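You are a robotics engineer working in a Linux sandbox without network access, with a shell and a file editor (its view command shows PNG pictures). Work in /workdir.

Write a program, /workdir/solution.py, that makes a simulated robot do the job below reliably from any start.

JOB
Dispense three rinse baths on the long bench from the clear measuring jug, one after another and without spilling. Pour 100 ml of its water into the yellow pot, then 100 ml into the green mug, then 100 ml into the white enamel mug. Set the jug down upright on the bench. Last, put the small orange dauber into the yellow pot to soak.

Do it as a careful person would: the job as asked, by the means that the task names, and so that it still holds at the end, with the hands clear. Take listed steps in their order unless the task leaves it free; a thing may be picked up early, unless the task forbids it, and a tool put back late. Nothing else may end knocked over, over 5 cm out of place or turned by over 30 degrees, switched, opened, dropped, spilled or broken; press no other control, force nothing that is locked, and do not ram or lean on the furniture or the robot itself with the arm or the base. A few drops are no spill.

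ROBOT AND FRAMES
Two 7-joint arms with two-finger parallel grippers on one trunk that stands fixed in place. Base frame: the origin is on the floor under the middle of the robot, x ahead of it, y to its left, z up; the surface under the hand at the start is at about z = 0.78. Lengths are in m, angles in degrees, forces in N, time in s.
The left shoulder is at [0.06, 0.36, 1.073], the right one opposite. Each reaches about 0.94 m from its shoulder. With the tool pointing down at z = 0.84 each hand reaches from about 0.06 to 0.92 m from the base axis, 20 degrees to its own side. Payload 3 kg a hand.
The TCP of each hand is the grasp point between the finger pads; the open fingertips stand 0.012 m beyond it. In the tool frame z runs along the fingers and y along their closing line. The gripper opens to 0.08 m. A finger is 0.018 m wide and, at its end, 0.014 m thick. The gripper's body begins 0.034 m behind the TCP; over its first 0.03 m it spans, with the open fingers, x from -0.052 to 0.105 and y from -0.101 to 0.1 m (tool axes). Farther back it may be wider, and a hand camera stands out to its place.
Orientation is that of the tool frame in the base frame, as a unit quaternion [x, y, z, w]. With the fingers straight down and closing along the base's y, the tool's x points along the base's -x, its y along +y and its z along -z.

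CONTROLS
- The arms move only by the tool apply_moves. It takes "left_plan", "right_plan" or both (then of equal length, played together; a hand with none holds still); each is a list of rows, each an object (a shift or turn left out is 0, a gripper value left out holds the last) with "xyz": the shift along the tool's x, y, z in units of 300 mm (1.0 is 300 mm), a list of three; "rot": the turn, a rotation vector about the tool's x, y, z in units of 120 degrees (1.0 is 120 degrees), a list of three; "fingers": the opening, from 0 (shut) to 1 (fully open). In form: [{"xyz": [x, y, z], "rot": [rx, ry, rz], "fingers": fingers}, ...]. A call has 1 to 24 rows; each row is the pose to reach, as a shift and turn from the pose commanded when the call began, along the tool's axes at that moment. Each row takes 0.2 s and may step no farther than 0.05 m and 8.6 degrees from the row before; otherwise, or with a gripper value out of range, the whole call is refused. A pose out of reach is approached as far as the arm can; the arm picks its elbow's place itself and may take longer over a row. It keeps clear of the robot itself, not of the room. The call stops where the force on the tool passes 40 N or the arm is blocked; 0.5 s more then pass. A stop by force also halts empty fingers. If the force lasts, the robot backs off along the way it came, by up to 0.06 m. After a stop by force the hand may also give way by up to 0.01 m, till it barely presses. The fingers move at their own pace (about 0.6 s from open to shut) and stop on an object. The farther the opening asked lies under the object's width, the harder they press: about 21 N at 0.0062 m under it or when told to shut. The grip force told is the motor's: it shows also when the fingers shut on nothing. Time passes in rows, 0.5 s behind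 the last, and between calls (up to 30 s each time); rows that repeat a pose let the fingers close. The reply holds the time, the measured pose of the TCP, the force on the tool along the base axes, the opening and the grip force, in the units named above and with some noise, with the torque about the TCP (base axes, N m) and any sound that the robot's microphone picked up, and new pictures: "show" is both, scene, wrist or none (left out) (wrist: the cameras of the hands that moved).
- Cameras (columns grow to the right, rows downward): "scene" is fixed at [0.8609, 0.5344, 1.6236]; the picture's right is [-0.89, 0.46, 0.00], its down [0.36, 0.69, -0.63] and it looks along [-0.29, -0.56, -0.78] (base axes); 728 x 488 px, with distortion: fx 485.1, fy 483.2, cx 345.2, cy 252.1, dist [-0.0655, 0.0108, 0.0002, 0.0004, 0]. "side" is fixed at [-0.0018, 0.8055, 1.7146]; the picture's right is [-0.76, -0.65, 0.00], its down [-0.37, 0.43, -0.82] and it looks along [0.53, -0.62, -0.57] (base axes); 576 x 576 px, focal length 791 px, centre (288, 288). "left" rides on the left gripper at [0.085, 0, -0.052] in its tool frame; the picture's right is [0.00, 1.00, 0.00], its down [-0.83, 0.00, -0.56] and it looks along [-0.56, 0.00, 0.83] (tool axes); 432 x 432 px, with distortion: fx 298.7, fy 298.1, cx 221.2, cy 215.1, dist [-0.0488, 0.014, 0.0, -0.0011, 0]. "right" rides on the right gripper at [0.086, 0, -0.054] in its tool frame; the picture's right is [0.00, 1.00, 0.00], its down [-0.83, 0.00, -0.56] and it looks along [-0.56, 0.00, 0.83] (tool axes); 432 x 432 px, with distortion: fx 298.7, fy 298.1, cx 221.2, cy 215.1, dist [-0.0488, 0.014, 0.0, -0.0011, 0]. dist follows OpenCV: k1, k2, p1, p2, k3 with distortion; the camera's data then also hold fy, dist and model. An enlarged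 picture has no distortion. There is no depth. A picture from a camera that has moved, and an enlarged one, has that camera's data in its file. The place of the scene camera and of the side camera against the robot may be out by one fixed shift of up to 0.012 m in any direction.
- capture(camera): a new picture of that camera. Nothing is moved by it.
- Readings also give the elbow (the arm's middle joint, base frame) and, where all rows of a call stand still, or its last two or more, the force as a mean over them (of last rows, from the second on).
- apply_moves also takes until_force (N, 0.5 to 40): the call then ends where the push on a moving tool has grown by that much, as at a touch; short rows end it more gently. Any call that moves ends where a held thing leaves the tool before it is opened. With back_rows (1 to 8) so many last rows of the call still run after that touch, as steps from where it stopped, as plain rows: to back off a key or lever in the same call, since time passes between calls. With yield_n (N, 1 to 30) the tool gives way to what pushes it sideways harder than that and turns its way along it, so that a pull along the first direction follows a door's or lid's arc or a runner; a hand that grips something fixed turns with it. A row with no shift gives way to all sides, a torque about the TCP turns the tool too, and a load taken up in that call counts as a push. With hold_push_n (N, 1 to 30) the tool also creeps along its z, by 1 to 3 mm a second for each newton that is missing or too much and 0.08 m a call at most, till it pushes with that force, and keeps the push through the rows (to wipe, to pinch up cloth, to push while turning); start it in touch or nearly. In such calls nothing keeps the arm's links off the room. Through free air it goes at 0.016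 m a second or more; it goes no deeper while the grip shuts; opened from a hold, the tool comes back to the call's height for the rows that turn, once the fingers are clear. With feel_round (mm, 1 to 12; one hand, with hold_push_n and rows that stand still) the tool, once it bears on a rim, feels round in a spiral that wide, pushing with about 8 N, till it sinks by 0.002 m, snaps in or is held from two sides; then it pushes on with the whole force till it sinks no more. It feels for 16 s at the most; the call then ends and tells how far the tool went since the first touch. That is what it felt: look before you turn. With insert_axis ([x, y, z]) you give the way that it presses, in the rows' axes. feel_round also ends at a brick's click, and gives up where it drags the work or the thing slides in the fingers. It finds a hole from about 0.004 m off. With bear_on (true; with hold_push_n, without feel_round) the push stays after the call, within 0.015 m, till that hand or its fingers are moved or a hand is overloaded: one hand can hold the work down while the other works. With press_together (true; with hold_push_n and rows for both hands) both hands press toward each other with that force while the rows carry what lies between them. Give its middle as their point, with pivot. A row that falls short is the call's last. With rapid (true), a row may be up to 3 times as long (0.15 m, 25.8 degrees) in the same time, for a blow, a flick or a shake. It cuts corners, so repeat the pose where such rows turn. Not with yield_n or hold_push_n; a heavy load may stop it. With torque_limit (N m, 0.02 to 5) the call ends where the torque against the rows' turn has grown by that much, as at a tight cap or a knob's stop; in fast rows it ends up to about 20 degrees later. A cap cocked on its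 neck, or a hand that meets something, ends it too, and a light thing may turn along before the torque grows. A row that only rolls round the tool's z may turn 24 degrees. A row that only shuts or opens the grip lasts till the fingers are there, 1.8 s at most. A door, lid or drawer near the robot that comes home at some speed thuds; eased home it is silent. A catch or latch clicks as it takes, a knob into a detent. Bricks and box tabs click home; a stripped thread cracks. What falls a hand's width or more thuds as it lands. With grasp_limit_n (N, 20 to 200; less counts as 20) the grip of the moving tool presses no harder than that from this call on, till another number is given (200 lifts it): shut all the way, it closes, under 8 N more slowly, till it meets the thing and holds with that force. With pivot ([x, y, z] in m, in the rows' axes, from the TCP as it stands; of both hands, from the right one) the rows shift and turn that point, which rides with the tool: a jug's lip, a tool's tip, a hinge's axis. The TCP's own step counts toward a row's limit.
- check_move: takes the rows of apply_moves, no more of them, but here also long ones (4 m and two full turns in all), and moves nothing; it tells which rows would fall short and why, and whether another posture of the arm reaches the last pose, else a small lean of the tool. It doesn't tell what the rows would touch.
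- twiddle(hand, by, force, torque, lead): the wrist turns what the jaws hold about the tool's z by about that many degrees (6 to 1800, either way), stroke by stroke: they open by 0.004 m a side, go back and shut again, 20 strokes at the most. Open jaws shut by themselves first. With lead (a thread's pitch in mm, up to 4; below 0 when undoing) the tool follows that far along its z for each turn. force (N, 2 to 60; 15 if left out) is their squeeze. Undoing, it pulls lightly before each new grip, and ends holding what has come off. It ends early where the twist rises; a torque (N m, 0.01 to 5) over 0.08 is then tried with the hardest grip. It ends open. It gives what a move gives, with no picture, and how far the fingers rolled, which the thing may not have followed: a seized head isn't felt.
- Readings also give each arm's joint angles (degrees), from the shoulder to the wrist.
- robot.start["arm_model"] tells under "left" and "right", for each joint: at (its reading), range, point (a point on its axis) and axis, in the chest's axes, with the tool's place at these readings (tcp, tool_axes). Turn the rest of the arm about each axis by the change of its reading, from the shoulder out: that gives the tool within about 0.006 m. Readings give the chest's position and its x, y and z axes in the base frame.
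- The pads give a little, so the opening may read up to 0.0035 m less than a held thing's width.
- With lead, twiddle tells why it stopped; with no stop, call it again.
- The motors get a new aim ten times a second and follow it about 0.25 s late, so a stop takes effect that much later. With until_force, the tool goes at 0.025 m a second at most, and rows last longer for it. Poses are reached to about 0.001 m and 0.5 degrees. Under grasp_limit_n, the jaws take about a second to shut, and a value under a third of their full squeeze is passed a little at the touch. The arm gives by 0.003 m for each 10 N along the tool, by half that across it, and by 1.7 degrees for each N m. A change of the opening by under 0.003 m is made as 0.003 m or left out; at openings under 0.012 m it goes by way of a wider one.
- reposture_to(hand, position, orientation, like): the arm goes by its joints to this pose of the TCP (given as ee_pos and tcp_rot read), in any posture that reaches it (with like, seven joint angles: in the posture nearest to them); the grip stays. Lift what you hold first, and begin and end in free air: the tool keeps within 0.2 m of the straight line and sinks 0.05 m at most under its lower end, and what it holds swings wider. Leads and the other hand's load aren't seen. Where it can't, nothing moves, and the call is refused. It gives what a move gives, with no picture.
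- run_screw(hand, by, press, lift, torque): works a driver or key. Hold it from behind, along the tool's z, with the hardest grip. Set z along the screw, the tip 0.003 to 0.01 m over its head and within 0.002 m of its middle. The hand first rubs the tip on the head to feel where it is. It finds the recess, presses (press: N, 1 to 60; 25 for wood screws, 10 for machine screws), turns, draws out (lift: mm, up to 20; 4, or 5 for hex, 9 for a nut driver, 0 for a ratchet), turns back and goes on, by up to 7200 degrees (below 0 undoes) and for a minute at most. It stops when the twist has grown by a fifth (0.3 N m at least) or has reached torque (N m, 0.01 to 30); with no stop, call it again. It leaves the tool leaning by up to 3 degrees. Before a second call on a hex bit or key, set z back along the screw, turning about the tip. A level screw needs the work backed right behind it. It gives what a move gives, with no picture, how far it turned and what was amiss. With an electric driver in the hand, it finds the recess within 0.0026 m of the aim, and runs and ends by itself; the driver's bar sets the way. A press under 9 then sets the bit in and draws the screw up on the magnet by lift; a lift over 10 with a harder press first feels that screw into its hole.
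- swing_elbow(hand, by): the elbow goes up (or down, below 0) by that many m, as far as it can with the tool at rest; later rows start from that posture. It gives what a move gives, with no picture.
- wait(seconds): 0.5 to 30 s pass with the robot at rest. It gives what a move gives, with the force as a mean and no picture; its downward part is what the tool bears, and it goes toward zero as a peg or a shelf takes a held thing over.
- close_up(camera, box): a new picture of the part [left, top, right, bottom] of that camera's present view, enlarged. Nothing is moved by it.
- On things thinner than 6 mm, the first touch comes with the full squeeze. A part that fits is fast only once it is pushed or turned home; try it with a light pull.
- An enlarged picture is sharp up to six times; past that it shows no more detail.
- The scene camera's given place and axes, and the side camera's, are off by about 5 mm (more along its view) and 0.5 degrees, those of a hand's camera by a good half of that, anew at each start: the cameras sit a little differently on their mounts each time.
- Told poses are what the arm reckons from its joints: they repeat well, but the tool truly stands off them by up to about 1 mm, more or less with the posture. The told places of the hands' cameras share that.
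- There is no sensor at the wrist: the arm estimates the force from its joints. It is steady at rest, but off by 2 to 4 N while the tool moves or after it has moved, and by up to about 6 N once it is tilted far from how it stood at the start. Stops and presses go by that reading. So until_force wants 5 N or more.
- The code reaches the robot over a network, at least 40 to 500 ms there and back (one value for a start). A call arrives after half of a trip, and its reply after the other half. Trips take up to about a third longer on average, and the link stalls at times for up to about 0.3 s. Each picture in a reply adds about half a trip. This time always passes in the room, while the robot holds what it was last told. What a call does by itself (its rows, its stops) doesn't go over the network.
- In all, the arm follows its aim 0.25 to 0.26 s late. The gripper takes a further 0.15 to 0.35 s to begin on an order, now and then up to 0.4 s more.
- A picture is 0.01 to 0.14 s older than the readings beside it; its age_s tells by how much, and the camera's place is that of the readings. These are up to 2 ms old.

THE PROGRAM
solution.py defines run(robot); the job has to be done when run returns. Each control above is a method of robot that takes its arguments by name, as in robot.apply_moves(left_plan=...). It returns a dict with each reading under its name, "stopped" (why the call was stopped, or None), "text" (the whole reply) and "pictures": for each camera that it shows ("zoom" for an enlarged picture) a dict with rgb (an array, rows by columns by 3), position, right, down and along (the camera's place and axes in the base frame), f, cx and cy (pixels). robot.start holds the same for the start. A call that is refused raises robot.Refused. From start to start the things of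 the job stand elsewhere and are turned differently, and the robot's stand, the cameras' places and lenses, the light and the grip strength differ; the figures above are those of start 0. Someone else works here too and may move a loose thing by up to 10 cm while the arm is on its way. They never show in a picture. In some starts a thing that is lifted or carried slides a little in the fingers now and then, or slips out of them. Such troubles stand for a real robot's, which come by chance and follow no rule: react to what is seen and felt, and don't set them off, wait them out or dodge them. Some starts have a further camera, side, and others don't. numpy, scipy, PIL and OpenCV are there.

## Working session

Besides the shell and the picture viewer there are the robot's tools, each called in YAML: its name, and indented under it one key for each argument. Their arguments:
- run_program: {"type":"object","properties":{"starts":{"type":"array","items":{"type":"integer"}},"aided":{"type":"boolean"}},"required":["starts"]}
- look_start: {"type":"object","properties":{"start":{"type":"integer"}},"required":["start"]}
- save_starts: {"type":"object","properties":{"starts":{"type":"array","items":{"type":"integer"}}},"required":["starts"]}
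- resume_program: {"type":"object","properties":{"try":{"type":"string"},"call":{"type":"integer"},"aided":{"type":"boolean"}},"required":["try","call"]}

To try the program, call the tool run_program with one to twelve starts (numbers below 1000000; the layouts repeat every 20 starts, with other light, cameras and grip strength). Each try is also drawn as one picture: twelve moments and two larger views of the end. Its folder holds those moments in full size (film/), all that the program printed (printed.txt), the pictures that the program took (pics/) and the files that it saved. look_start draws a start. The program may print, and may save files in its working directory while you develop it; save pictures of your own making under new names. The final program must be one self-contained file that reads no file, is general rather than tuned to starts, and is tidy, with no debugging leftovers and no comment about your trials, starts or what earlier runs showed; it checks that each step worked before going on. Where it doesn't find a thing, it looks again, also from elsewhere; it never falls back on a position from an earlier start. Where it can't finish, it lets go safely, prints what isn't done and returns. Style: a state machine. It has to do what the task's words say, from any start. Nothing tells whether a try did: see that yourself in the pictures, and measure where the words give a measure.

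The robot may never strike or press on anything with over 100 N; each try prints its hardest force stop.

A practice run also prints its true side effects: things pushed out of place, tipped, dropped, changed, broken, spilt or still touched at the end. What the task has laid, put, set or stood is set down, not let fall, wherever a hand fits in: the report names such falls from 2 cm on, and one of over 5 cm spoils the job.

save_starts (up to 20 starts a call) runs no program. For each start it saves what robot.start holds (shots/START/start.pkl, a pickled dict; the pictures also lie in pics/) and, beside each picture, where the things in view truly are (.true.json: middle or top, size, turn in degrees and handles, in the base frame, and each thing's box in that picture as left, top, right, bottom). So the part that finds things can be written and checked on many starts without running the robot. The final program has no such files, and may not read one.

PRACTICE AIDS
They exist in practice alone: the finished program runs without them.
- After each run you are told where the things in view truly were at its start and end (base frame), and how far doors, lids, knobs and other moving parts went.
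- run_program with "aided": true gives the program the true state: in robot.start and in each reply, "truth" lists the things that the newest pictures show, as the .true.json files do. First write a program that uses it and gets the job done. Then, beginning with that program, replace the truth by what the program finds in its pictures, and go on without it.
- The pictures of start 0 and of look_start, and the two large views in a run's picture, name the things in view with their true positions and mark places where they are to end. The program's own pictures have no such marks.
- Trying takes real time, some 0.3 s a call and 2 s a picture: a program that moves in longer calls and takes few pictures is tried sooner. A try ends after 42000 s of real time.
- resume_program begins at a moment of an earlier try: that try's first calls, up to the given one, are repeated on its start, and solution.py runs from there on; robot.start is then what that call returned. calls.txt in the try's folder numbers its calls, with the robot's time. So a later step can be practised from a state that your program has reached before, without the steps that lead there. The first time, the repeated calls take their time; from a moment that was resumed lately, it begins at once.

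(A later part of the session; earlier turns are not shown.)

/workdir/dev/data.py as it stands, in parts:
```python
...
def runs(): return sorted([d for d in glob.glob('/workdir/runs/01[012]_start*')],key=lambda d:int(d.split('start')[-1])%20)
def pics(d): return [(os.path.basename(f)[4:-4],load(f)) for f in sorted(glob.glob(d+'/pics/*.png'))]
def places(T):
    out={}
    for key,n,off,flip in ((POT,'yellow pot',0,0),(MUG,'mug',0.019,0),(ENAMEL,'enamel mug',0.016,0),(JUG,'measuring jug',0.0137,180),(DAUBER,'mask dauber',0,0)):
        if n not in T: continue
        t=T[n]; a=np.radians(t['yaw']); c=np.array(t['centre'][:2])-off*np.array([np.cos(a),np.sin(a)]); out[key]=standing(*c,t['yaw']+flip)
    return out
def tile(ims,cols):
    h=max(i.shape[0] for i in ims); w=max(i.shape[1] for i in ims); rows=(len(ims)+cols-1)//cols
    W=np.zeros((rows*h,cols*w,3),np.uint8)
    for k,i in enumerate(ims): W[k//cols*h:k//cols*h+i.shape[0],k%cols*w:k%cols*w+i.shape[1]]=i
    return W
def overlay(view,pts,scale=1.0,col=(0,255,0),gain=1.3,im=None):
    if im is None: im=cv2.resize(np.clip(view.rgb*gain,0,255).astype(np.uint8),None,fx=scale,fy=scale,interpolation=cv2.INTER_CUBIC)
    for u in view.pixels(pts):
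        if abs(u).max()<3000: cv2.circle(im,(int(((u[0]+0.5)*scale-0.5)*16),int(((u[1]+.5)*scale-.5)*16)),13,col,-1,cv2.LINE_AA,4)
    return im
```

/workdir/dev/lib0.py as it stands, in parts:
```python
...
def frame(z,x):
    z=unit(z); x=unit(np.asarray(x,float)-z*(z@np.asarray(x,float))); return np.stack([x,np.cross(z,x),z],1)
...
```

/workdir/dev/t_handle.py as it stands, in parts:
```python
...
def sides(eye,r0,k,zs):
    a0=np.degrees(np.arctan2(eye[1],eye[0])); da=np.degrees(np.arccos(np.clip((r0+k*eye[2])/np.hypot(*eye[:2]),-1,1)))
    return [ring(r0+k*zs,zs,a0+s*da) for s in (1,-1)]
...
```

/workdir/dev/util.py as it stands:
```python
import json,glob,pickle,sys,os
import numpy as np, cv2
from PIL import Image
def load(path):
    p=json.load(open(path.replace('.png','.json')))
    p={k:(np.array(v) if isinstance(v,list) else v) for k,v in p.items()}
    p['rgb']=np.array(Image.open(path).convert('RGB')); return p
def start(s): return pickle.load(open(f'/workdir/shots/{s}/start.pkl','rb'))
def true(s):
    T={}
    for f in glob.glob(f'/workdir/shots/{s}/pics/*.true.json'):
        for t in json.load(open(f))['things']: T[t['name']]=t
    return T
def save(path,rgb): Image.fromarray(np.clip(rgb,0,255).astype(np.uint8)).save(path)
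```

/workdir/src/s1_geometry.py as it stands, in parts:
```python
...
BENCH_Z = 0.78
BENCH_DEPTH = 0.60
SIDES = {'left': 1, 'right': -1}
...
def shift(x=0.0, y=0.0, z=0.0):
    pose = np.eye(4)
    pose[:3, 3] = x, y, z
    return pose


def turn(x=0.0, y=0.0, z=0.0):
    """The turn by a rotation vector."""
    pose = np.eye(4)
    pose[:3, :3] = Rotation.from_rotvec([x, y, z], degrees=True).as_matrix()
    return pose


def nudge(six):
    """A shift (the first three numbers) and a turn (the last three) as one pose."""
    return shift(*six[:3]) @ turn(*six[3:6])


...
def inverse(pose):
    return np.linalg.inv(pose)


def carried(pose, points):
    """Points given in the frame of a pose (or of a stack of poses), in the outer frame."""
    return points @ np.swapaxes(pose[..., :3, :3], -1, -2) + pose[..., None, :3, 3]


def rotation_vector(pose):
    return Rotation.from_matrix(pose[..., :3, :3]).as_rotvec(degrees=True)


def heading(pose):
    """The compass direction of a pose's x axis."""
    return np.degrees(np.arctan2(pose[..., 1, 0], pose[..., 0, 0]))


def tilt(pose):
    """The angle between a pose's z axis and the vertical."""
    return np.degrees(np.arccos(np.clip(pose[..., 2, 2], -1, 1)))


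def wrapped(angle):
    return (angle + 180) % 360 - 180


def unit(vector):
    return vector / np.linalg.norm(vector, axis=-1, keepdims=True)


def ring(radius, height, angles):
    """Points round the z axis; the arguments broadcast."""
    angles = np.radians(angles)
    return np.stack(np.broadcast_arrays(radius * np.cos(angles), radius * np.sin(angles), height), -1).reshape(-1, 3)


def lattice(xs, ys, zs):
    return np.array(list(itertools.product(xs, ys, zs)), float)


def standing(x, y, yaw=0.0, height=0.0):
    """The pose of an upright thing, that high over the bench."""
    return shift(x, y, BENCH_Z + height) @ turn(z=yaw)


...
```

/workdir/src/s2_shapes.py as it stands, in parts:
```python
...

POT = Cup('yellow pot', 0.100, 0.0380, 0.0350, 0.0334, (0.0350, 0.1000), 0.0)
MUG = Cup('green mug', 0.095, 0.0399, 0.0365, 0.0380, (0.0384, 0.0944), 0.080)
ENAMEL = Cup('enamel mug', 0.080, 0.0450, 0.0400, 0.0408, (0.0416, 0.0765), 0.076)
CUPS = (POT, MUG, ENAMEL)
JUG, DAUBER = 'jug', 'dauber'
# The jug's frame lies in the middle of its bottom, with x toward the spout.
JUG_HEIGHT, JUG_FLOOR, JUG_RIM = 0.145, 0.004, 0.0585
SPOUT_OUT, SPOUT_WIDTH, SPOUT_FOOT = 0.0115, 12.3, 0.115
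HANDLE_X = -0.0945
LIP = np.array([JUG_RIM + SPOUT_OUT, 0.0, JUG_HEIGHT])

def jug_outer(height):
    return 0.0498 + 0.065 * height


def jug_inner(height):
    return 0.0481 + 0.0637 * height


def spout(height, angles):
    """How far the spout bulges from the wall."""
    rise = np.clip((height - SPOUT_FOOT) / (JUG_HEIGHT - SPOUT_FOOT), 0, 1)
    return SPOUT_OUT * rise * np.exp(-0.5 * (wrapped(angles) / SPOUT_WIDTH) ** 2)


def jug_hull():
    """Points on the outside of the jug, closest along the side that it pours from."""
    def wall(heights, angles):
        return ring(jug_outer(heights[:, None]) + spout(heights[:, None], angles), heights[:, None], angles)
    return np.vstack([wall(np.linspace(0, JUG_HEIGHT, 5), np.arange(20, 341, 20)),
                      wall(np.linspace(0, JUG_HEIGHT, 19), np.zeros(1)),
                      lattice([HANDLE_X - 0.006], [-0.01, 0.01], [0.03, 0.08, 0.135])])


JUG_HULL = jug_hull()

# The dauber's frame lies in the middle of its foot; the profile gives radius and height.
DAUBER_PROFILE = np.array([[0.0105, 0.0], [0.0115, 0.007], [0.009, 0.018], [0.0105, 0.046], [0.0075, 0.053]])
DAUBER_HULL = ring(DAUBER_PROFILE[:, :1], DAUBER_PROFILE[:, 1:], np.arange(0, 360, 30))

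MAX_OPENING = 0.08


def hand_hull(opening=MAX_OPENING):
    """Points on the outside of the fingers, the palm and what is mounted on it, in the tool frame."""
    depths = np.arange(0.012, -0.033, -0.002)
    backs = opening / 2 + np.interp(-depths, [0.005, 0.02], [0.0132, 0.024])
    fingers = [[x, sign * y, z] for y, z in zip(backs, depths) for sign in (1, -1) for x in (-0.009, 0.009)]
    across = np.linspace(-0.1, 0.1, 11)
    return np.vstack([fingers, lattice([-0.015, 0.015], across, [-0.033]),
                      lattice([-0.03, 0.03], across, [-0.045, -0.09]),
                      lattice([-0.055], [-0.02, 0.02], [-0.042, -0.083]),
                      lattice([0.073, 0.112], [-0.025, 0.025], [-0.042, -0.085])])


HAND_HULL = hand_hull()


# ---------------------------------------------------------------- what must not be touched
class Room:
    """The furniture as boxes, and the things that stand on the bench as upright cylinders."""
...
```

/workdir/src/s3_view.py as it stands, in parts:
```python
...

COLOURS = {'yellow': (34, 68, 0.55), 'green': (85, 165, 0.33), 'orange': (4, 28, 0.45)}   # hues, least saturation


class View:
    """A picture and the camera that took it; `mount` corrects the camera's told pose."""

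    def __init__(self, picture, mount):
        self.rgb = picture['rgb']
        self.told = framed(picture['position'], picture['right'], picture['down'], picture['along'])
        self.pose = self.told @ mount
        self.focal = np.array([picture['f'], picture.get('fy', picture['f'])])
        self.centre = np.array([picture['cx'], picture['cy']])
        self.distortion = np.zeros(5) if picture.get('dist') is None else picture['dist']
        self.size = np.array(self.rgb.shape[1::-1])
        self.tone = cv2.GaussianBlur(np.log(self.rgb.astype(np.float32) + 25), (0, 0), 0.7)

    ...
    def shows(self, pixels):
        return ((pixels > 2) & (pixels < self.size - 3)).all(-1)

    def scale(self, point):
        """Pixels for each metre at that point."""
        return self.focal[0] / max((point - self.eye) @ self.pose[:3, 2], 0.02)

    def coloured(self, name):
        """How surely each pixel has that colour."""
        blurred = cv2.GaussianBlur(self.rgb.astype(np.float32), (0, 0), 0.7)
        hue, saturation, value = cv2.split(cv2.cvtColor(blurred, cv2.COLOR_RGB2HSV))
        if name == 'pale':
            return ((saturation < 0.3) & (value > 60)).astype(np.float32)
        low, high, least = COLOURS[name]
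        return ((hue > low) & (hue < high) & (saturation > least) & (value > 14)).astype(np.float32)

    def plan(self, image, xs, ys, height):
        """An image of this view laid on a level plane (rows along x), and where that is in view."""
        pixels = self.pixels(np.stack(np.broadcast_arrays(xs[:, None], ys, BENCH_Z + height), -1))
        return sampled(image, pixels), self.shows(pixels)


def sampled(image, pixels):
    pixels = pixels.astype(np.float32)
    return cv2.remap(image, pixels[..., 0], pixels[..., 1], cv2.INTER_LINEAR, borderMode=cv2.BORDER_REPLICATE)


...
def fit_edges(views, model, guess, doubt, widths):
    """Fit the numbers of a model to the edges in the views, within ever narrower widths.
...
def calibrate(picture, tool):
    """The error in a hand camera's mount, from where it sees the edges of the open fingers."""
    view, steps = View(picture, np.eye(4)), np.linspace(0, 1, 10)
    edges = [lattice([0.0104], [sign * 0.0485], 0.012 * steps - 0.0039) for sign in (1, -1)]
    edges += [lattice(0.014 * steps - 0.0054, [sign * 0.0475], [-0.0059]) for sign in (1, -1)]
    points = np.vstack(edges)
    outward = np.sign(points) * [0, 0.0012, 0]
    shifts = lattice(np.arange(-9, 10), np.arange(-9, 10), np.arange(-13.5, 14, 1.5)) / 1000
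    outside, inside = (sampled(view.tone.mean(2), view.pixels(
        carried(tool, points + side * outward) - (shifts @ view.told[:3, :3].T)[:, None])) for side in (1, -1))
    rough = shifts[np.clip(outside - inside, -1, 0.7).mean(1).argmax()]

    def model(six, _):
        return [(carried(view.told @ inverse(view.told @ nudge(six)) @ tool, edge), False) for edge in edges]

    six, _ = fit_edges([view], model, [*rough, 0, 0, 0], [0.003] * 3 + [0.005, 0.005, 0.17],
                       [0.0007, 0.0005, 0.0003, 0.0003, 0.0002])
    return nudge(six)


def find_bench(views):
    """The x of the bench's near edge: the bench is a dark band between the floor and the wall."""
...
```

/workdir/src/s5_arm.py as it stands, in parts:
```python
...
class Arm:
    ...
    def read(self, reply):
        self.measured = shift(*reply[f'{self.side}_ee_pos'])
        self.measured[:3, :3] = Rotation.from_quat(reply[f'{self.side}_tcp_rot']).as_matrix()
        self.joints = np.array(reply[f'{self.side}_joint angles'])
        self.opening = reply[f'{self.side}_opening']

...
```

View /workdir/dev/m.png

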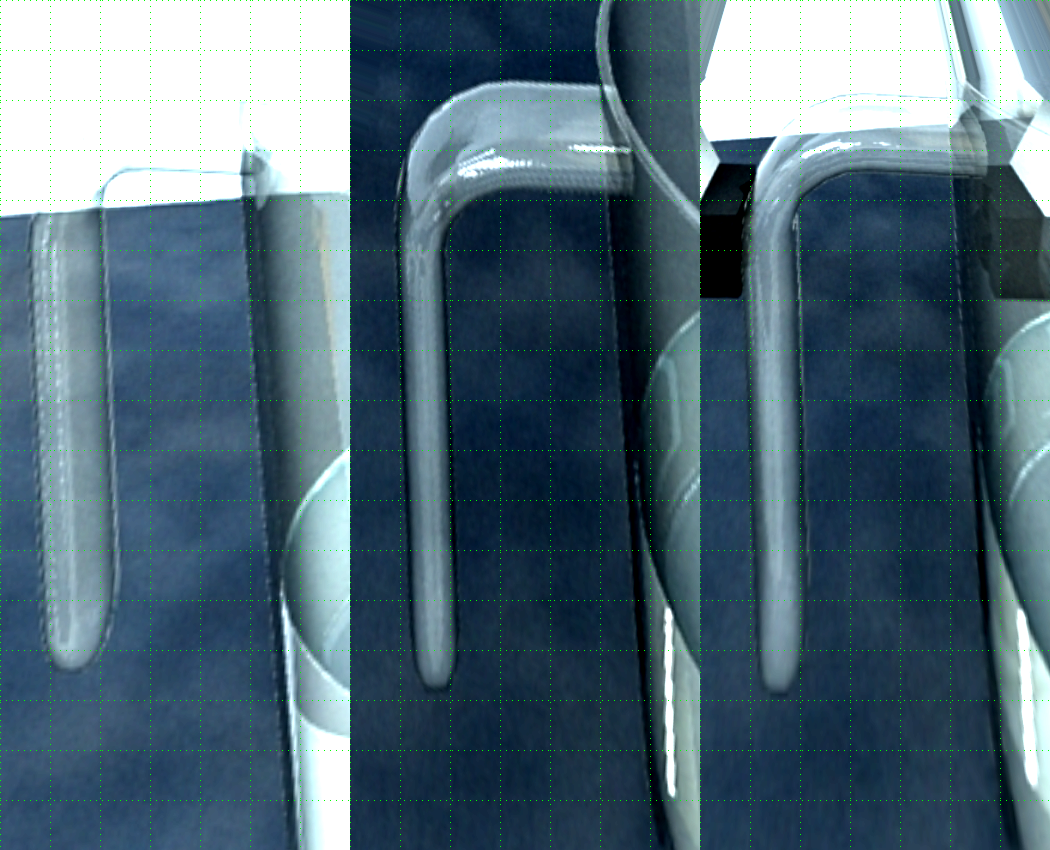

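```bash
cd /workdir; python3 - <<'E'
p='src/s2_shapes.py'; s=open(p).read()
s=s.replace("(0.0350, 0.1000)","(0.0365, 0.1000)").replace("0.145, 0.004, 0.0585","0.1446, 0.0044, 0.0587").replace("0.0115, 12.3, 0.115","0.0116, 12.3, 0.115").replace("0.0498 + 0.065 * height","0.04995 + 0.0663 * height")
s=s.replace("HANDLE_X = -0.0945\n","""HANDLE_BAR = np.linspace([-0.0938, 0, 0.04], [-0.096, 0, 0.112], 12)
HANDLE_TOP = np.linspace([-0.064, 0, 0.1342], [-0.082, 0, 0.1345], 8)
""").replace("lattice([HANDLE_X - 0.006], [-0.01, 0.01], [0.03, 0.08, 0.135])","lattice([-0.101], [-0.01, 0.01], [0.022, 0.08, 0.135])")
s=s.replace("JUG_HULL = jug_hull()\n",'''JUG_HULL = jug_hull()
JUG_SLICES = np.linspace(JUG_FLOOR, JUG_HEIGHT, 1403)


def volume_below(level):
    """The water in the upright jug when it stands that high."""
    low, high = jug_inner(JUG_FLOOR), jug_inner(level)
    return 1e6 * np.pi * (level - JUG_FLOOR) * (low * low + low * high + high * high) / 3


def level_of(volume):
    return np.interp(volume, volume_below(JUG_SLICES), JUG_SLICES)


def brim_tilt(volume):
    """How far the jug is tipped when that much water just reaches its lip."""
    tilts = np.arange(88, 5, -0.5)
    radii = jug_inner(JUG_SLICES)
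    shore = LIP[0] + (JUG_SLICES - LIP[2]) / np.tan(np.radians(tilts))[:, None]
    wet = np.arccos(np.clip(shore / radii, -1, 1))
    volumes = 1e6 * (radii ** 2 * (wet - np.sin(wet) * np.cos(wet))).mean(1) * (JUG_HEIGHT - JUG_FLOOR)
    return np.interp(volume, volumes + 1e-6 * (90 - tilts), tilts)

''')
open(p,'w').write(s)
p='src/s3_view.py'; s=open(p).read()
s=s.replace("""COLOURS = {'yellow': (34, 68, 0.55), 'green': (85, 165, 0.33), 'orange': (4, 28, 0.45)}   # hues, least saturation
""","""COLOURS = {     # the range of hues, the least saturation and the least brightness
    'yellow': (34, 68, 0.55, 14), 'green': (85, 165, 0.33, 14), 'orange': (4, 28, 0.45, 60)}
""").replace("""        low, high, least = COLOURS[name]
        return ((hue > low) & (hue < high) & (saturation > least) & (value > 14)).astype(np.float32)""","""        low, high, rich, bright = COLOURS[name]
        return ((hue > low) & (hue < high) & (saturation > rich) & (value > bright)).astype(np.float32)""").replace("How surely each pixel has that colour.","1 for each pixel that has that colour, else 0.")
s=s.replace('''    def coloured(self''','''    def spot(self, pixel, height):
        """The point that high over the bench which is seen at a pixel."""
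        aim = np.asarray(pixel, float)
        for _ in range(4):
            ray = self.pose[:3, :3] @ [*(aim - self.centre) / self.focal, 1]
            aim = aim + pixel - self.pixels(self.eye + ray)
        return self.eye + ray * (BENCH_Z + height - self.eye[2]) / min(ray[2], -1e-3)

    def coloured(self''')
s=s.replace("    def __init__(self, picture, mount):\n        self.rgb = picture['rgb']\n","    def __init__(self, picture, mount=np.eye(4), camera=None):\n        self.rgb, self.camera = picture['rgb'], camera\n").replace("View(picture, np.eye(4))","View(picture)")
open(p,'w').write(s)
E
cat > src/s4_find.py <<'E'
from s2_shapes import *  # BUILD-DROP
from s3_view import *  # BUILD-DROP


# ---------------------------------------------------------------- outlines

def cone_sides(eye, foot, slope, heights):
    """The two straight outlines of a cone round the z axis, as seen from the eye."""
    facing = np.degrees(np.arctan2(eye[1], eye[0]))
    aside = np.degrees(np.arccos(np.clip((foot + slope * eye[2]) / np.hypot(eye[0], eye[1]), -1, 1)))
    return [ring(foot + slope * heights, heights, facing + sign * aside) for sign in (1, -1)]


def strap_sides(eye, line, thickness, width):
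    """The two outlines of a straight, flat strap in the x-z plane, as seen from the eye."""
    normal = np.cross(unit(line[-1] - line[0]), [0, 1, 0])
    sight = line - eye
    thick, wide = thickness * sight[:, 1:2], -width * (sight @ normal)[:, None]
    offset = (thickness * thick * normal + width * wide * [0, 1, 0]) / np.hypot(thick, wide)
    return [line + offset, line - offset]


def shoreline(pose, level):
    """Where level water meets the jug's wall, in the jug's frame."""
    angles, heights = np.arange(0, 360, 4), level
    for _ in range(3):
        points = ring(jug_inner(heights), heights, angles)
        heights = level - points[:, :2] @ pose[2, :2] / pose[2, 2]
    return points


def outline(thing, pose, view, level=None):
    """The curves by which a cup or the jug is fitted; the jug's water line comes last."""
    eye = carried(inverse(pose), view.eye[None])[0]
    angles = np.arange(-180, 180, 4)
    if thing == JUG:
        facing = np.degrees(np.arctan2(eye[1], eye[0]))
        ridges = [ring(JUG_RIM + spout(JUG_HEIGHT, angles), JUG_HEIGHT, angles)]
        edges = [ring(jug_inner(JUG_FLOOR), JUG_FLOOR, facing + np.arange(-75, 76, 4))]
        edges += cone_sides(eye, jug_outer(0), jug_outer(1) - jug_outer(0), np.linspace(0.03, 0.11, 14))
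        edges += strap_sides(eye, HANDLE_BAR, 0.0037, 0.0105) + strap_sides(eye, HANDLE_TOP, 0.0054, 0.0105)
        edges += [] if level is None else [shoreline(pose, level)]
    else:
        ridges, edges = [], [ring(*thing.seam, angles[::2])]
        wall = min(thing.rim, thing.seam[0] + 0.0015) if thing != ENAMEL else thing.foot
        edges += cone_sides(eye, thing.foot, (wall - thing.foot) / thing.height, np.linspace(0.015, 0.065, 8))
    return [(carried(pose, c), True) for c in ridges] + [(carried(pose, c), False) for c in edges]


def fit_standing(views, thing, pose):
    """A standing cup's or the jug's pose, fitted from near by, and how well its rim shows at best."""
    def placed(numbers):
        return pose @ shift(*numbers[:2]) @ turn(z=numbers[2])

    numbers, support = fit_edges(views, lambda numbers, view: outline(thing, placed(numbers), view), np.zeros(3),
                                 [0.01, 0.01, 5 if thing == JUG else 1e-3], [0.003, 0.002, 0.0015, 0.001, 0.001, 0.001])
    return placed(numbers), support[:, 0].max()


def fit_swivels(views, things):
    """How each hand camera is turned on its mount, from seeing the same things from several places."""
    cameras, things = list(SIDES), {thing: pose for thing, pose in things.items() if thing != DAUBER}
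    pivot = shift(0, 0.035, 0.09)       # the fingertips, which calibration has already put right

    def swivel(numbers, camera):
        return pivot @ turn(*numbers[3 * cameras.index(camera):][:3]) @ inverse(pivot)

    def model(numbers, view):
        seen = view.pose @ inverse(view.pose @ swivel(numbers, view.camera))
        return [curve for (thing, pose), (x, y) in zip(things.items(), numbers[6:].reshape(-1, 2))
                for curve in outline(thing, seen @ shift(x, y) @ pose, view)[:1 if thing == JUG else 3]]

    doubt = [0.4, 0.4, 0.15] * 2 + [0.004] * 2 * len(things)
    numbers, _ = fit_edges(views, model, np.zeros(len(doubt)), doubt, [0.005, 0.004, 0.003, 0.002, 0.002] + [0.001] * 4)
    return {camera: swivel(numbers, camera) for camera in cameras}


def level_evidence(views, pose, levels):
    """For each level, how clearly the views show a water line there."""
    lines = np.stack([carried(pose, shoreline(pose, level)) for level in levels])
    evidence = 0
    for view in views:
        pixels = view.pixels(lines)
        normals = unit(np.gradient(pixels, axis=1))[..., ::-1] * [-1, 1]
        across, along = (np.linalg.norm(sampled(view.tone, pixels + step) - sampled(view.tone, pixels - step), axis=2) ** 2
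                         for step in (normals, normals[..., ::-1] * [-1, 1]))
        shown = view.shows(pixels)
        evidence = evidence + (shown * (across - along) / (across + along + 0.08 ** 2)).sum(1) / (shown.sum(1) + 10)
    return evidence / len(views)


def find_level(views, pose, expected=None):
    levels = np.arange(JUG_FLOOR + 0.002, 0.1, 0.0003)
    evidence = level_evidence(views, pose, levels)
    if expected is not None:
        evidence = evidence * np.exp(-0.5 * ((levels - expected) / 0.012) ** 2)
    else:
        evidence = evidence * (levels > 0.02)
    return levels[evidence.argmax()]


def fit_held(views, pose, level=None):
    """The held jug's pose, its level if one is given to start from, and how well jug and water line show."""
    pivot = shift(-0.06, 0, 0.117)

    def placed(numbers):
        return pose @ pivot @ nudge(numbers) @ inverse(pivot)

    def model(numbers, view):
        return outline(JUG, placed(numbers), view, None if level is None else level + numbers[6])

    widths = [0.001, 0.0007, 0.0005, 0.0004, 0.0004] if level else [0.003, 0.003, 0.002, 0.0015, 0.001, 0.0007, 0.0005]
    numbers, support = fit_edges(views, model, np.zeros(7), [0.002, 0.004, 0.004, 4, 3, 2, 0.002], widths)
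    support = support.max(0)
    return placed(numbers), level and level + numbers[6], np.sort(support[:8])[1:].mean(), support[-1]


# ---------------------------------------------------------------- finding the things

GRID = 0.0015


def annulus(inner, outer):
    """An averaging kernel on the search grid, and the doubled direction of each of its cells."""
    x, y = np.meshgrid(*[np.arange(-int(outer / GRID) - 1, int(outer / GRID) + 2) * GRID] * 2, indexing='ij')
    radius = np.hypot(x, y)
    kernel = np.clip(np.minimum(radius - inner, outer - radius) / GRID + 0.5, 0, 1)
    return (kernel / kernel.sum()).astype(np.float32), (2 * np.arctan2(y, x)).astype(np.float32)


def rim_scores(view, thing, xs, ys):
    """For each place on the grid, how much the view looks like the rim of that cup or of the jug there."""
    radius, height = (JUG_RIM, JUG_HEIGHT) if thing == JUG else thing.seam
    tone, shown = view.plan(view.tone, xs, ys, height)
    dx, dy = np.gradient(tone, axis=(0, 1))
    power = (dx * dx + dy * dy).sum(2) + (0.03 if thing == JUG else 0.07) ** 2
    kernel, doubled = annulus(radius - 0.0025, radius + 0.0025)
    score = (cv2.filter2D((dx * dx - dy * dy).sum(2) / power * shown, -1, kernel * np.cos(doubled))
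             + cv2.filter2D(2 * (dx * dy).sum(2) / power * shown, -1, kernel * np.sin(doubled)))

    def share(colour, inner, outer):
        return cv2.filter2D(view.plan(view.coloured(colour), xs, ys, height)[0] * shown, -1, annulus(inner, outer)[0])

    if thing == POT:
        return score * share('yellow', 0, 0.034)
    if thing == MUG:
        return score * share('pale', 0.02, 0.034) * np.minimum(share('green', 0.04, 0.05) / 0.15, 1)
    if thing == ENAMEL:
        return score * share('pale', 0.025, 0.04) * np.maximum(1 - 1.5 * share('green', 0.04, 0.047), 0)
    return score


def find_rim(views, thing, room, near=None):
    """The likeliest place of a cup or the jug, on the whole bench or near a pose, with each view's score."""
    low, high = np.array([room.edge + 0.01, -0.38]), np.array([room.edge + BENCH_DEPTH - 0.06, 0.4])
    if near is not None:
        low, high = near[:2, 3] - 0.012, near[:2, 3] + 0.012
    border = 45
    xs, ys = (np.arange(a - border * GRID, b + border * GRID, GRID) for a, b in zip(low, high))
    scores = np.maximum([rim_scores(view, thing, xs, ys) for view in views], 0)
    nearby = maximum_filter(scores, (1, 5, 5))[:, border:-border, border:-border]
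    total = nearby.sum(0) + 0.2 * scores.sum(0)[border:-border, border:-border]
    xs, ys = xs[border:-border], ys[border:-border]
    for other, pose in room.things.items():
        if other not in (thing, DAUBER):
            total[np.hypot(xs[:, None] - pose[0, 3], ys - pose[1, 3]) < 0.06] = 0
    i, j = np.unravel_index(total.argmax(), total.shape)
    return xs[i], ys[j], nearby[:, i, j]


def find_yaw(views, thing, x, y):
    """How a mug or the jug is turned: its handle shows as a bar that differs from both its sides."""
    if thing == JUG:
        line, aside = lattice(np.linspace(-0.066, -0.09, 8), [0], [0.135]), 0.016
    else:
        angles = np.radians(np.linspace(70, 0, 8))
        line = np.stack([0.047 + (thing.handle - 0.051) * np.cos(angles), 0 * angles,
                         0.052 + (thing.height - 0.06) * np.sin(angles)], 1)
        aside = 0.012
    yaws = np.arange(0, 360, 2)
    poses = np.stack([standing(x, y, yaw) for yaw in yaws])
    score = 0
    for view in views:
        middle, left, right = (sampled(view.tone, view.pixels(carried(poses, line + [0, offset, 0])))
                               for offset in (0, aside, -aside))
        contrast = np.minimum(np.linalg.norm(middle - left, axis=2), np.linalg.norm(middle - right, axis=2))
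        contrast = np.maximum(contrast - 0.5 * np.linalg.norm(left - right, axis=2), 0)
        score = score + (contrast / (contrast + 0.3) * view.shows(view.pixels(carried(poses, line)))).mean(1)
        if thing == JUG:        # the spout lies opposite
            angles = np.arange(-16, 17, 4)
            tip, inside, outside = (sampled(view.tone.mean(2), view.pixels(carried(poses, ring(
                JUG_RIM + spout(JUG_HEIGHT, angles) + offset, JUG_HEIGHT, angles)))) for offset in (0, -0.004, 0.004))
            score = score + 2 * np.clip(tip - (inside + outside) / 2, -0.15, 0.15).mean(1)
    return yaws[gaussian_filter1d(score, 1.5, mode='wrap').argmax()]


def overlap(view, orange, pose):
    """How well the dauber in that pose covers the orange around it (0 to 1), and the middle of its image."""
    pixels = view.pixels(carried(pose, np.maximum(DAUBER_HULL, [-1, -1, 0.005])))
    drawn = np.zeros(orange.shape, np.uint8)
    cv2.fillConvexPoly(drawn, cv2.convexHull((16 * pixels).astype(np.int32)), 1, shift=4)
    if not drawn.any():
        return 0.0, pixels.mean(0)
    reach = 2 * int(0.02 * view.scale(pose[:3, 3])) + 1
    either = np.maximum(drawn, orange * cv2.dilate(drawn, np.ones((reach, reach), np.uint8)))
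    return (drawn * orange).sum() / either.sum(), np.argwhere(drawn).mean(0)[::-1]


def find_dauber(views, room):
    """The dauber's likeliest pose on the bench, standing or lying, with each view's score."""
    oranges = [view.coloured('orange') for view in views]
    best, best_scores = None, np.zeros(len(views))
    for view, orange in zip(views, oranges):
        count, labels, stats, middles = cv2.connectedComponentsWithStats(orange.astype(np.uint8))
        for blob in range(1, count):
            place = view.spot(middles[blob], 0.02)
            area = stats[blob, cv2.CC_STAT_AREA] / view.scale(place) ** 2
            if not (1.5e-4 < area < 2e-3 and 0 < place[0] - room.edge < BENCH_DEPTH and abs(place[1]) < 0.39):
                continue
            length = np.linalg.eigh(np.cov(np.argwhere(labels == blob).T))[1][::-1, 1]
            length = view.spot(middles[blob] + length, 0.02) - place
            lying = standing(*place[:2], np.degrees(np.arctan2(length[1], length[0])), 0.0105) @ turn(y=90) @ shift(z=-0.029)
            for pose, height in ((standing(*place[:2]), 0.029), (lying, 0.0105)):
                for _ in range(2):
                    pose = shift(*view.spot(middles[blob], height) - view.spot(overlap(view, orange, pose)[1], height)) @ pose
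                scores = np.array([overlap(*pair, pose)[0] for pair in zip(views, oranges)])
                if scores.sum() + scores.max() > best_scores.sum() + best_scores.max():
                    best, best_scores = pose, scores
    return best, best_scores
E
cat > dev/t_find.py <<'E'
from data import *
from s4_find import *
import time
def tool_of(st,k): return shift(*st[k+'_ee_pos'])@turn(*Rotation.from_quat(st[k+'_tcp_rot']).as_rotvec(degrees=True))
R={}; nm=lambda t:getattr(t,'name',t)
def rec(k,s,*v): R.setdefault(k,[]).append((s,*v))
for d in runs():
    s=int(d.split('start')[-1]); P=pics(d); pl=places(true(s)); st=start(s); room=Room(find_bench([View(st['pictures'][k]) for k in SIDES]))
    M={k:calibrate(st['pictures'][k],tool_of(st,k)) for k in SIDES}
    mk=lambda:[View(p,M[n],n) for n,p in P[4:] if n in SIDES]+[View(st['pictures'][k],M[k],k) for k in SIDES]
    V=mk(); err=lambda T,th:1000*np.linalg.norm((T-pl[th])[:2,3])
    for th in (*CUPS,JUG):
        x,y,sc=find_rim(V[:2],th,room); yaw=0 if th==POT else find_yaw(V[:2],th,x,y); T,q=fit_standing(V[:2],th,standing(x,y,yaw)); room.things[th]=T
        rec(('first',nm(th)),s,err(T,th),0 if th==POT else abs(wrapped(heading(T)-heading(pl[th]))),q)
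    t=time.time(); S=fit_swivels(V,room.things); M={k:M[k]@S[k] for k in M}; V=mk(); rec('swivel',s,*[np.linalg.norm(rotation_vector(S[k])) for k in S],time.time()-t)
    for th in (*CUPS,JUG):
        for name,vs in (('top',V[:2]),('pL',V[2:3]),('pR',V[3:4])):
            T,q=fit_standing(vs,th,room.things[th]); rec((name,nm(th)),s,err(T,th),find_rim(vs,th,room,pl[th])[2].max(),q)
            if name=='top': room.things[th]=T
    for name,vs in (('top',V[:2]),('pL',V[2:3]),('pR',V[3:4])):
        T,sc=find_dauber(vs,room); rec((name,'dauber'),s,*((err(T,DAUBER),tilt(T),sc.max()) if T is not None else (999,0,0)))
    print(s,[round(volume_below(find_level(vs,room.things[JUG]))) for vs in (V[:2],V[:1],V[1:2])],end='; ')
print()
for k,v in R.items():
    v=np.array(v); print(k,' | '.join(' '.join('%.2f'%x for x in np.percentile(v[:,i],[0,50,90,100])) for i in (1,2,3)),'worst',int(v[v[:,1].argmax(),0]),int(v[v[:,2].argmax(),0]))
print([(v,round(brim_tilt(v),1)) for v in (500,450,405,350,300,250,230,200,150,100,50,25)])
E
cd dev; time python3 t_find.py
```

```text
20 [468, 484, 468]; 21 [456, 456, 445]; 22 [410, 410, 440]; 23 [395, 410, 395]; 24 [456, 463, 453]; 5 [440, 451, 415]; 26 [420, 425, 415]; 27 [471, 458, 471]; 28 [395, 410, 385]; 29 [456, 466, 445]; 30 [428, 438, 428]; 31 [415, 415, 440]; 12 [448, 458, 443]; 33 [458, 468, 445]; 34 [407, 415, 405]; 35 [456, 461, 448]; 36 [466, 468, 466]; 37 [430, 428, 430]; 38 [458, 463, 456]; 39 [456, 458, 453]; 
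('first', 'yellow pot') 0.24 2.03 3.75 4.14 | 0.00 0.00 0.00 0.00 | 0.51 0.68 0.82 0.84 worst 33 20
('first', 'green mug') 0.61 2.14 3.86 4.05 | 0.00 2.50 121.00 157.00 | 0.64 0.71 0.78 0.82 worst 31 26
('first', 'enamel mug') 0.18 2.15 4.18 5.01 | 0.00 1.00 2.00 3.00 | 0.55 0.75 0.78 0.79 worst 28 23
('first', 'jug') 0.58 2.12 3.02 4.02 | 0.01 0.30 0.52 1.62 | 0.61 0.84 0.90 0.92 worst 38 20
swivel 0.09 0.26 0.40 0.60 | 0.11 0.27 0.42 0.64 | 0.67 0.72 0.77 0.80 worst 12 38
('top', 'yellow pot') 0.66 2.01 3.16 4.31 | 0.52 0.93 0.95 0.96 | 0.54 0.73 0.85 0.90 worst 22 28
('pL', 'yellow pot') 0.69 2.44 4.80 8.15 | 0.49 0.64 0.77 0.80 | 0.49 0.69 0.84 0.88 worst 33 23
('pR', 'yellow pot') 1.93 3.00 4.57 4.94 | 0.75 0.88 0.91 0.93 | 0.65 0.86 0.89 0.90 worst 20 22
('top', 'green mug') 0.35 1.42 2.45 2.58 | 0.54 0.69 0.82 0.88 | 0.61 0.76 0.79 0.84 worst 12 36
('pL', 'green mug') 0.56 1.56 3.20 3.67 | 0.69 0.79 0.83 0.83 | 0.63 0.80 0.88 0.88 worst 29 23
('pR', 'green mug') 0.23 1.45 2.25 2.77 | 0.61 0.83 0.87 0.89 | 0.68 0.82 0.87 0.90 worst 29 22
('top', 'enamel mug') 0.50 1.61 3.54 4.28 | 0.53 0.64 0.73 0.81 | 0.70 0.76 0.79 0.82 worst 5 24
('pL', 'enamel mug') 0.30 1.33 2.41 2.77 | 0.60 0.64 0.76 0.80 | 0.71 0.76 0.79 0.81 worst 24 36
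('pR', 'enamel mug') 1.69 4.21 5.48 6.95 | 0.59 0.72 0.81 0.84 | 0.64 0.81 0.85 0.87 worst 29 21
('top', 'jug') 0.40 1.45 2.28 2.60 | 0.63 0.73 0.76 0.78 | 0.81 0.90 0.93 0.94 worst 35 21
('pL', 'jug') 0.09 1.76 2.69 4.51 | 0.22 0.45 0.54 0.62 | 0.35 0.58 0.79 0.85 worst 31 23
('pR', 'jug') 0.41 2.33 4.35 6.61 | 0.28 0.48 0.55 0.60 | 0.36 0.61 0.77 0.82 worst 36 5
('top', 'dauber') 0.08 1.09 2.43 2.60 | 0.00 0.00 0.00 0.00 | 0.87 0.93 0.95 0.98 worst 22 20
('pL', 'dauber') 0.62 27.01 999.00 999.00 | 0.00 0.00 90.00 90.00 | 0.00 0.88 0.94 0.97 worst 27 21
('pR', 'dauber') 0.41 3.95 51.20 999.00 | 0.00 0.00 90.00 90.00 | 0.00 0.93 0.96 0.96 worst 23 20
[(500, np.float64(48.6)), (450, np.float64(50.7)), (405, np.float64(52.6)), (350, np.float64(54.9)), (300, np.float64(57.1)), (250, np.float64(59.5)), (230, np.float64(60.5)), (200, np.float64(62.1)), (150, np.float64(64.9)), (100, np.float64(68.2)), (50, np.float64(72.2)), (25, np.float64(74.9))]
real	0m54.212s
user	0m50.675s
sys	0m3.204s
```

```bash
cd /workdir/dev; cat > t_find2.py <<'E'
from data import *
from s4_find import *
def tool_of(st,k): return shift(*st[k+'_ee_pos'])@turn(*Rotation.from_quat(st[k+'_tcp_rot']).as_rotvec(degrees=True))
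ims=[]; E=[]
for d in runs():
    s=int(d.split('start')[-1]); P=pics(d); pl=places(true(s)); st=start(s); room=Room(find_bench([View(st['pictures'][k]) for k in SIDES]))
    M={k:calibrate(st['pictures'][k],tool_of(st,k)) for k in SIDES}
    mk=lambda:[View(p,M[n],n) for n,p in P[4:] if n in SIDES]+[View(st['pictures'][k],M[k],k) for k in SIDES]
    V=mk(); S=fit_swivels(V,pl); M={k:M[k]@S[k] for k in M}; V=mk()
    E.append([[1000*(fit_standing([v],th,pl[th])[0]-pl[th])[:2,3] for th in (*CUPS,JUG)] for v in V[:4]])
    yaw=find_yaw(V[:2],MUG,*pl[MUG][:2,3])
    if abs(wrapped(yaw-heading(pl[MUG])))>6:
        a=np.radians(np.linspace(70,0,8)); line=np.stack([0.047+0.029*np.cos(a),0*a,0.052+0.035*np.sin(a)],1)
        for v in V[:2]:
            im=overlay(v,carried(pl[MUG],line),3); im=overlay(v,carried(standing(*pl[MUG][:2,3],yaw),line),3,(255,0,0),im=im); u=(v.pixels(pl[MUG][:3,3]+[0,0,0.06])*3).astype(int)
            ims.append(np.pad(im,((200,200),(200,200),(0,0)))[u[1]+20:u[1]+380,u[0]+20:u[0]+380])
E=np.array(E); print('mean by view,thing'); print(np.round(np.median(E,0),1).reshape(4,-1)); print('sd'); print(np.round(E.std(0),1).reshape(4,-1)); print('sd of common part',np.round(E.mean(2).std(0),1).ravel())
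save('m.png',tile(ims,4))
E
python3 t_find2.py
```

```text
mean by view,thing
[[-0.5 -2.  -0.3 -0.4 -0.8  1.  -0.8  0.1]
 [ 0.4  1.2 -0.1  1.1 -0.4  0.6 -1.  -0. ]
 [ 0.7  1.  -0.3 -0.2 -0.2 -0.1 -1.   0.9]
 [ 1.8  2.  -0.3 -0.3  0.5  3.4 -0.9 -1.9]]
sd
[[0.9 1.4 1.  1.  0.8 0.9 1.3 0.9]
 [1.3 1.6 1.  1.  1.3 1.3 1.2 0.8]
 [1.5 3.4 1.  1.6 1.  1.  1.1 1. ]
 [1.1 1.  0.9 1.2 1.3 1.7 1.2 1.6]]
sd of common part [0.6 0.8 0.7 0.8 0.6 1.2 0.9 0.8]
```

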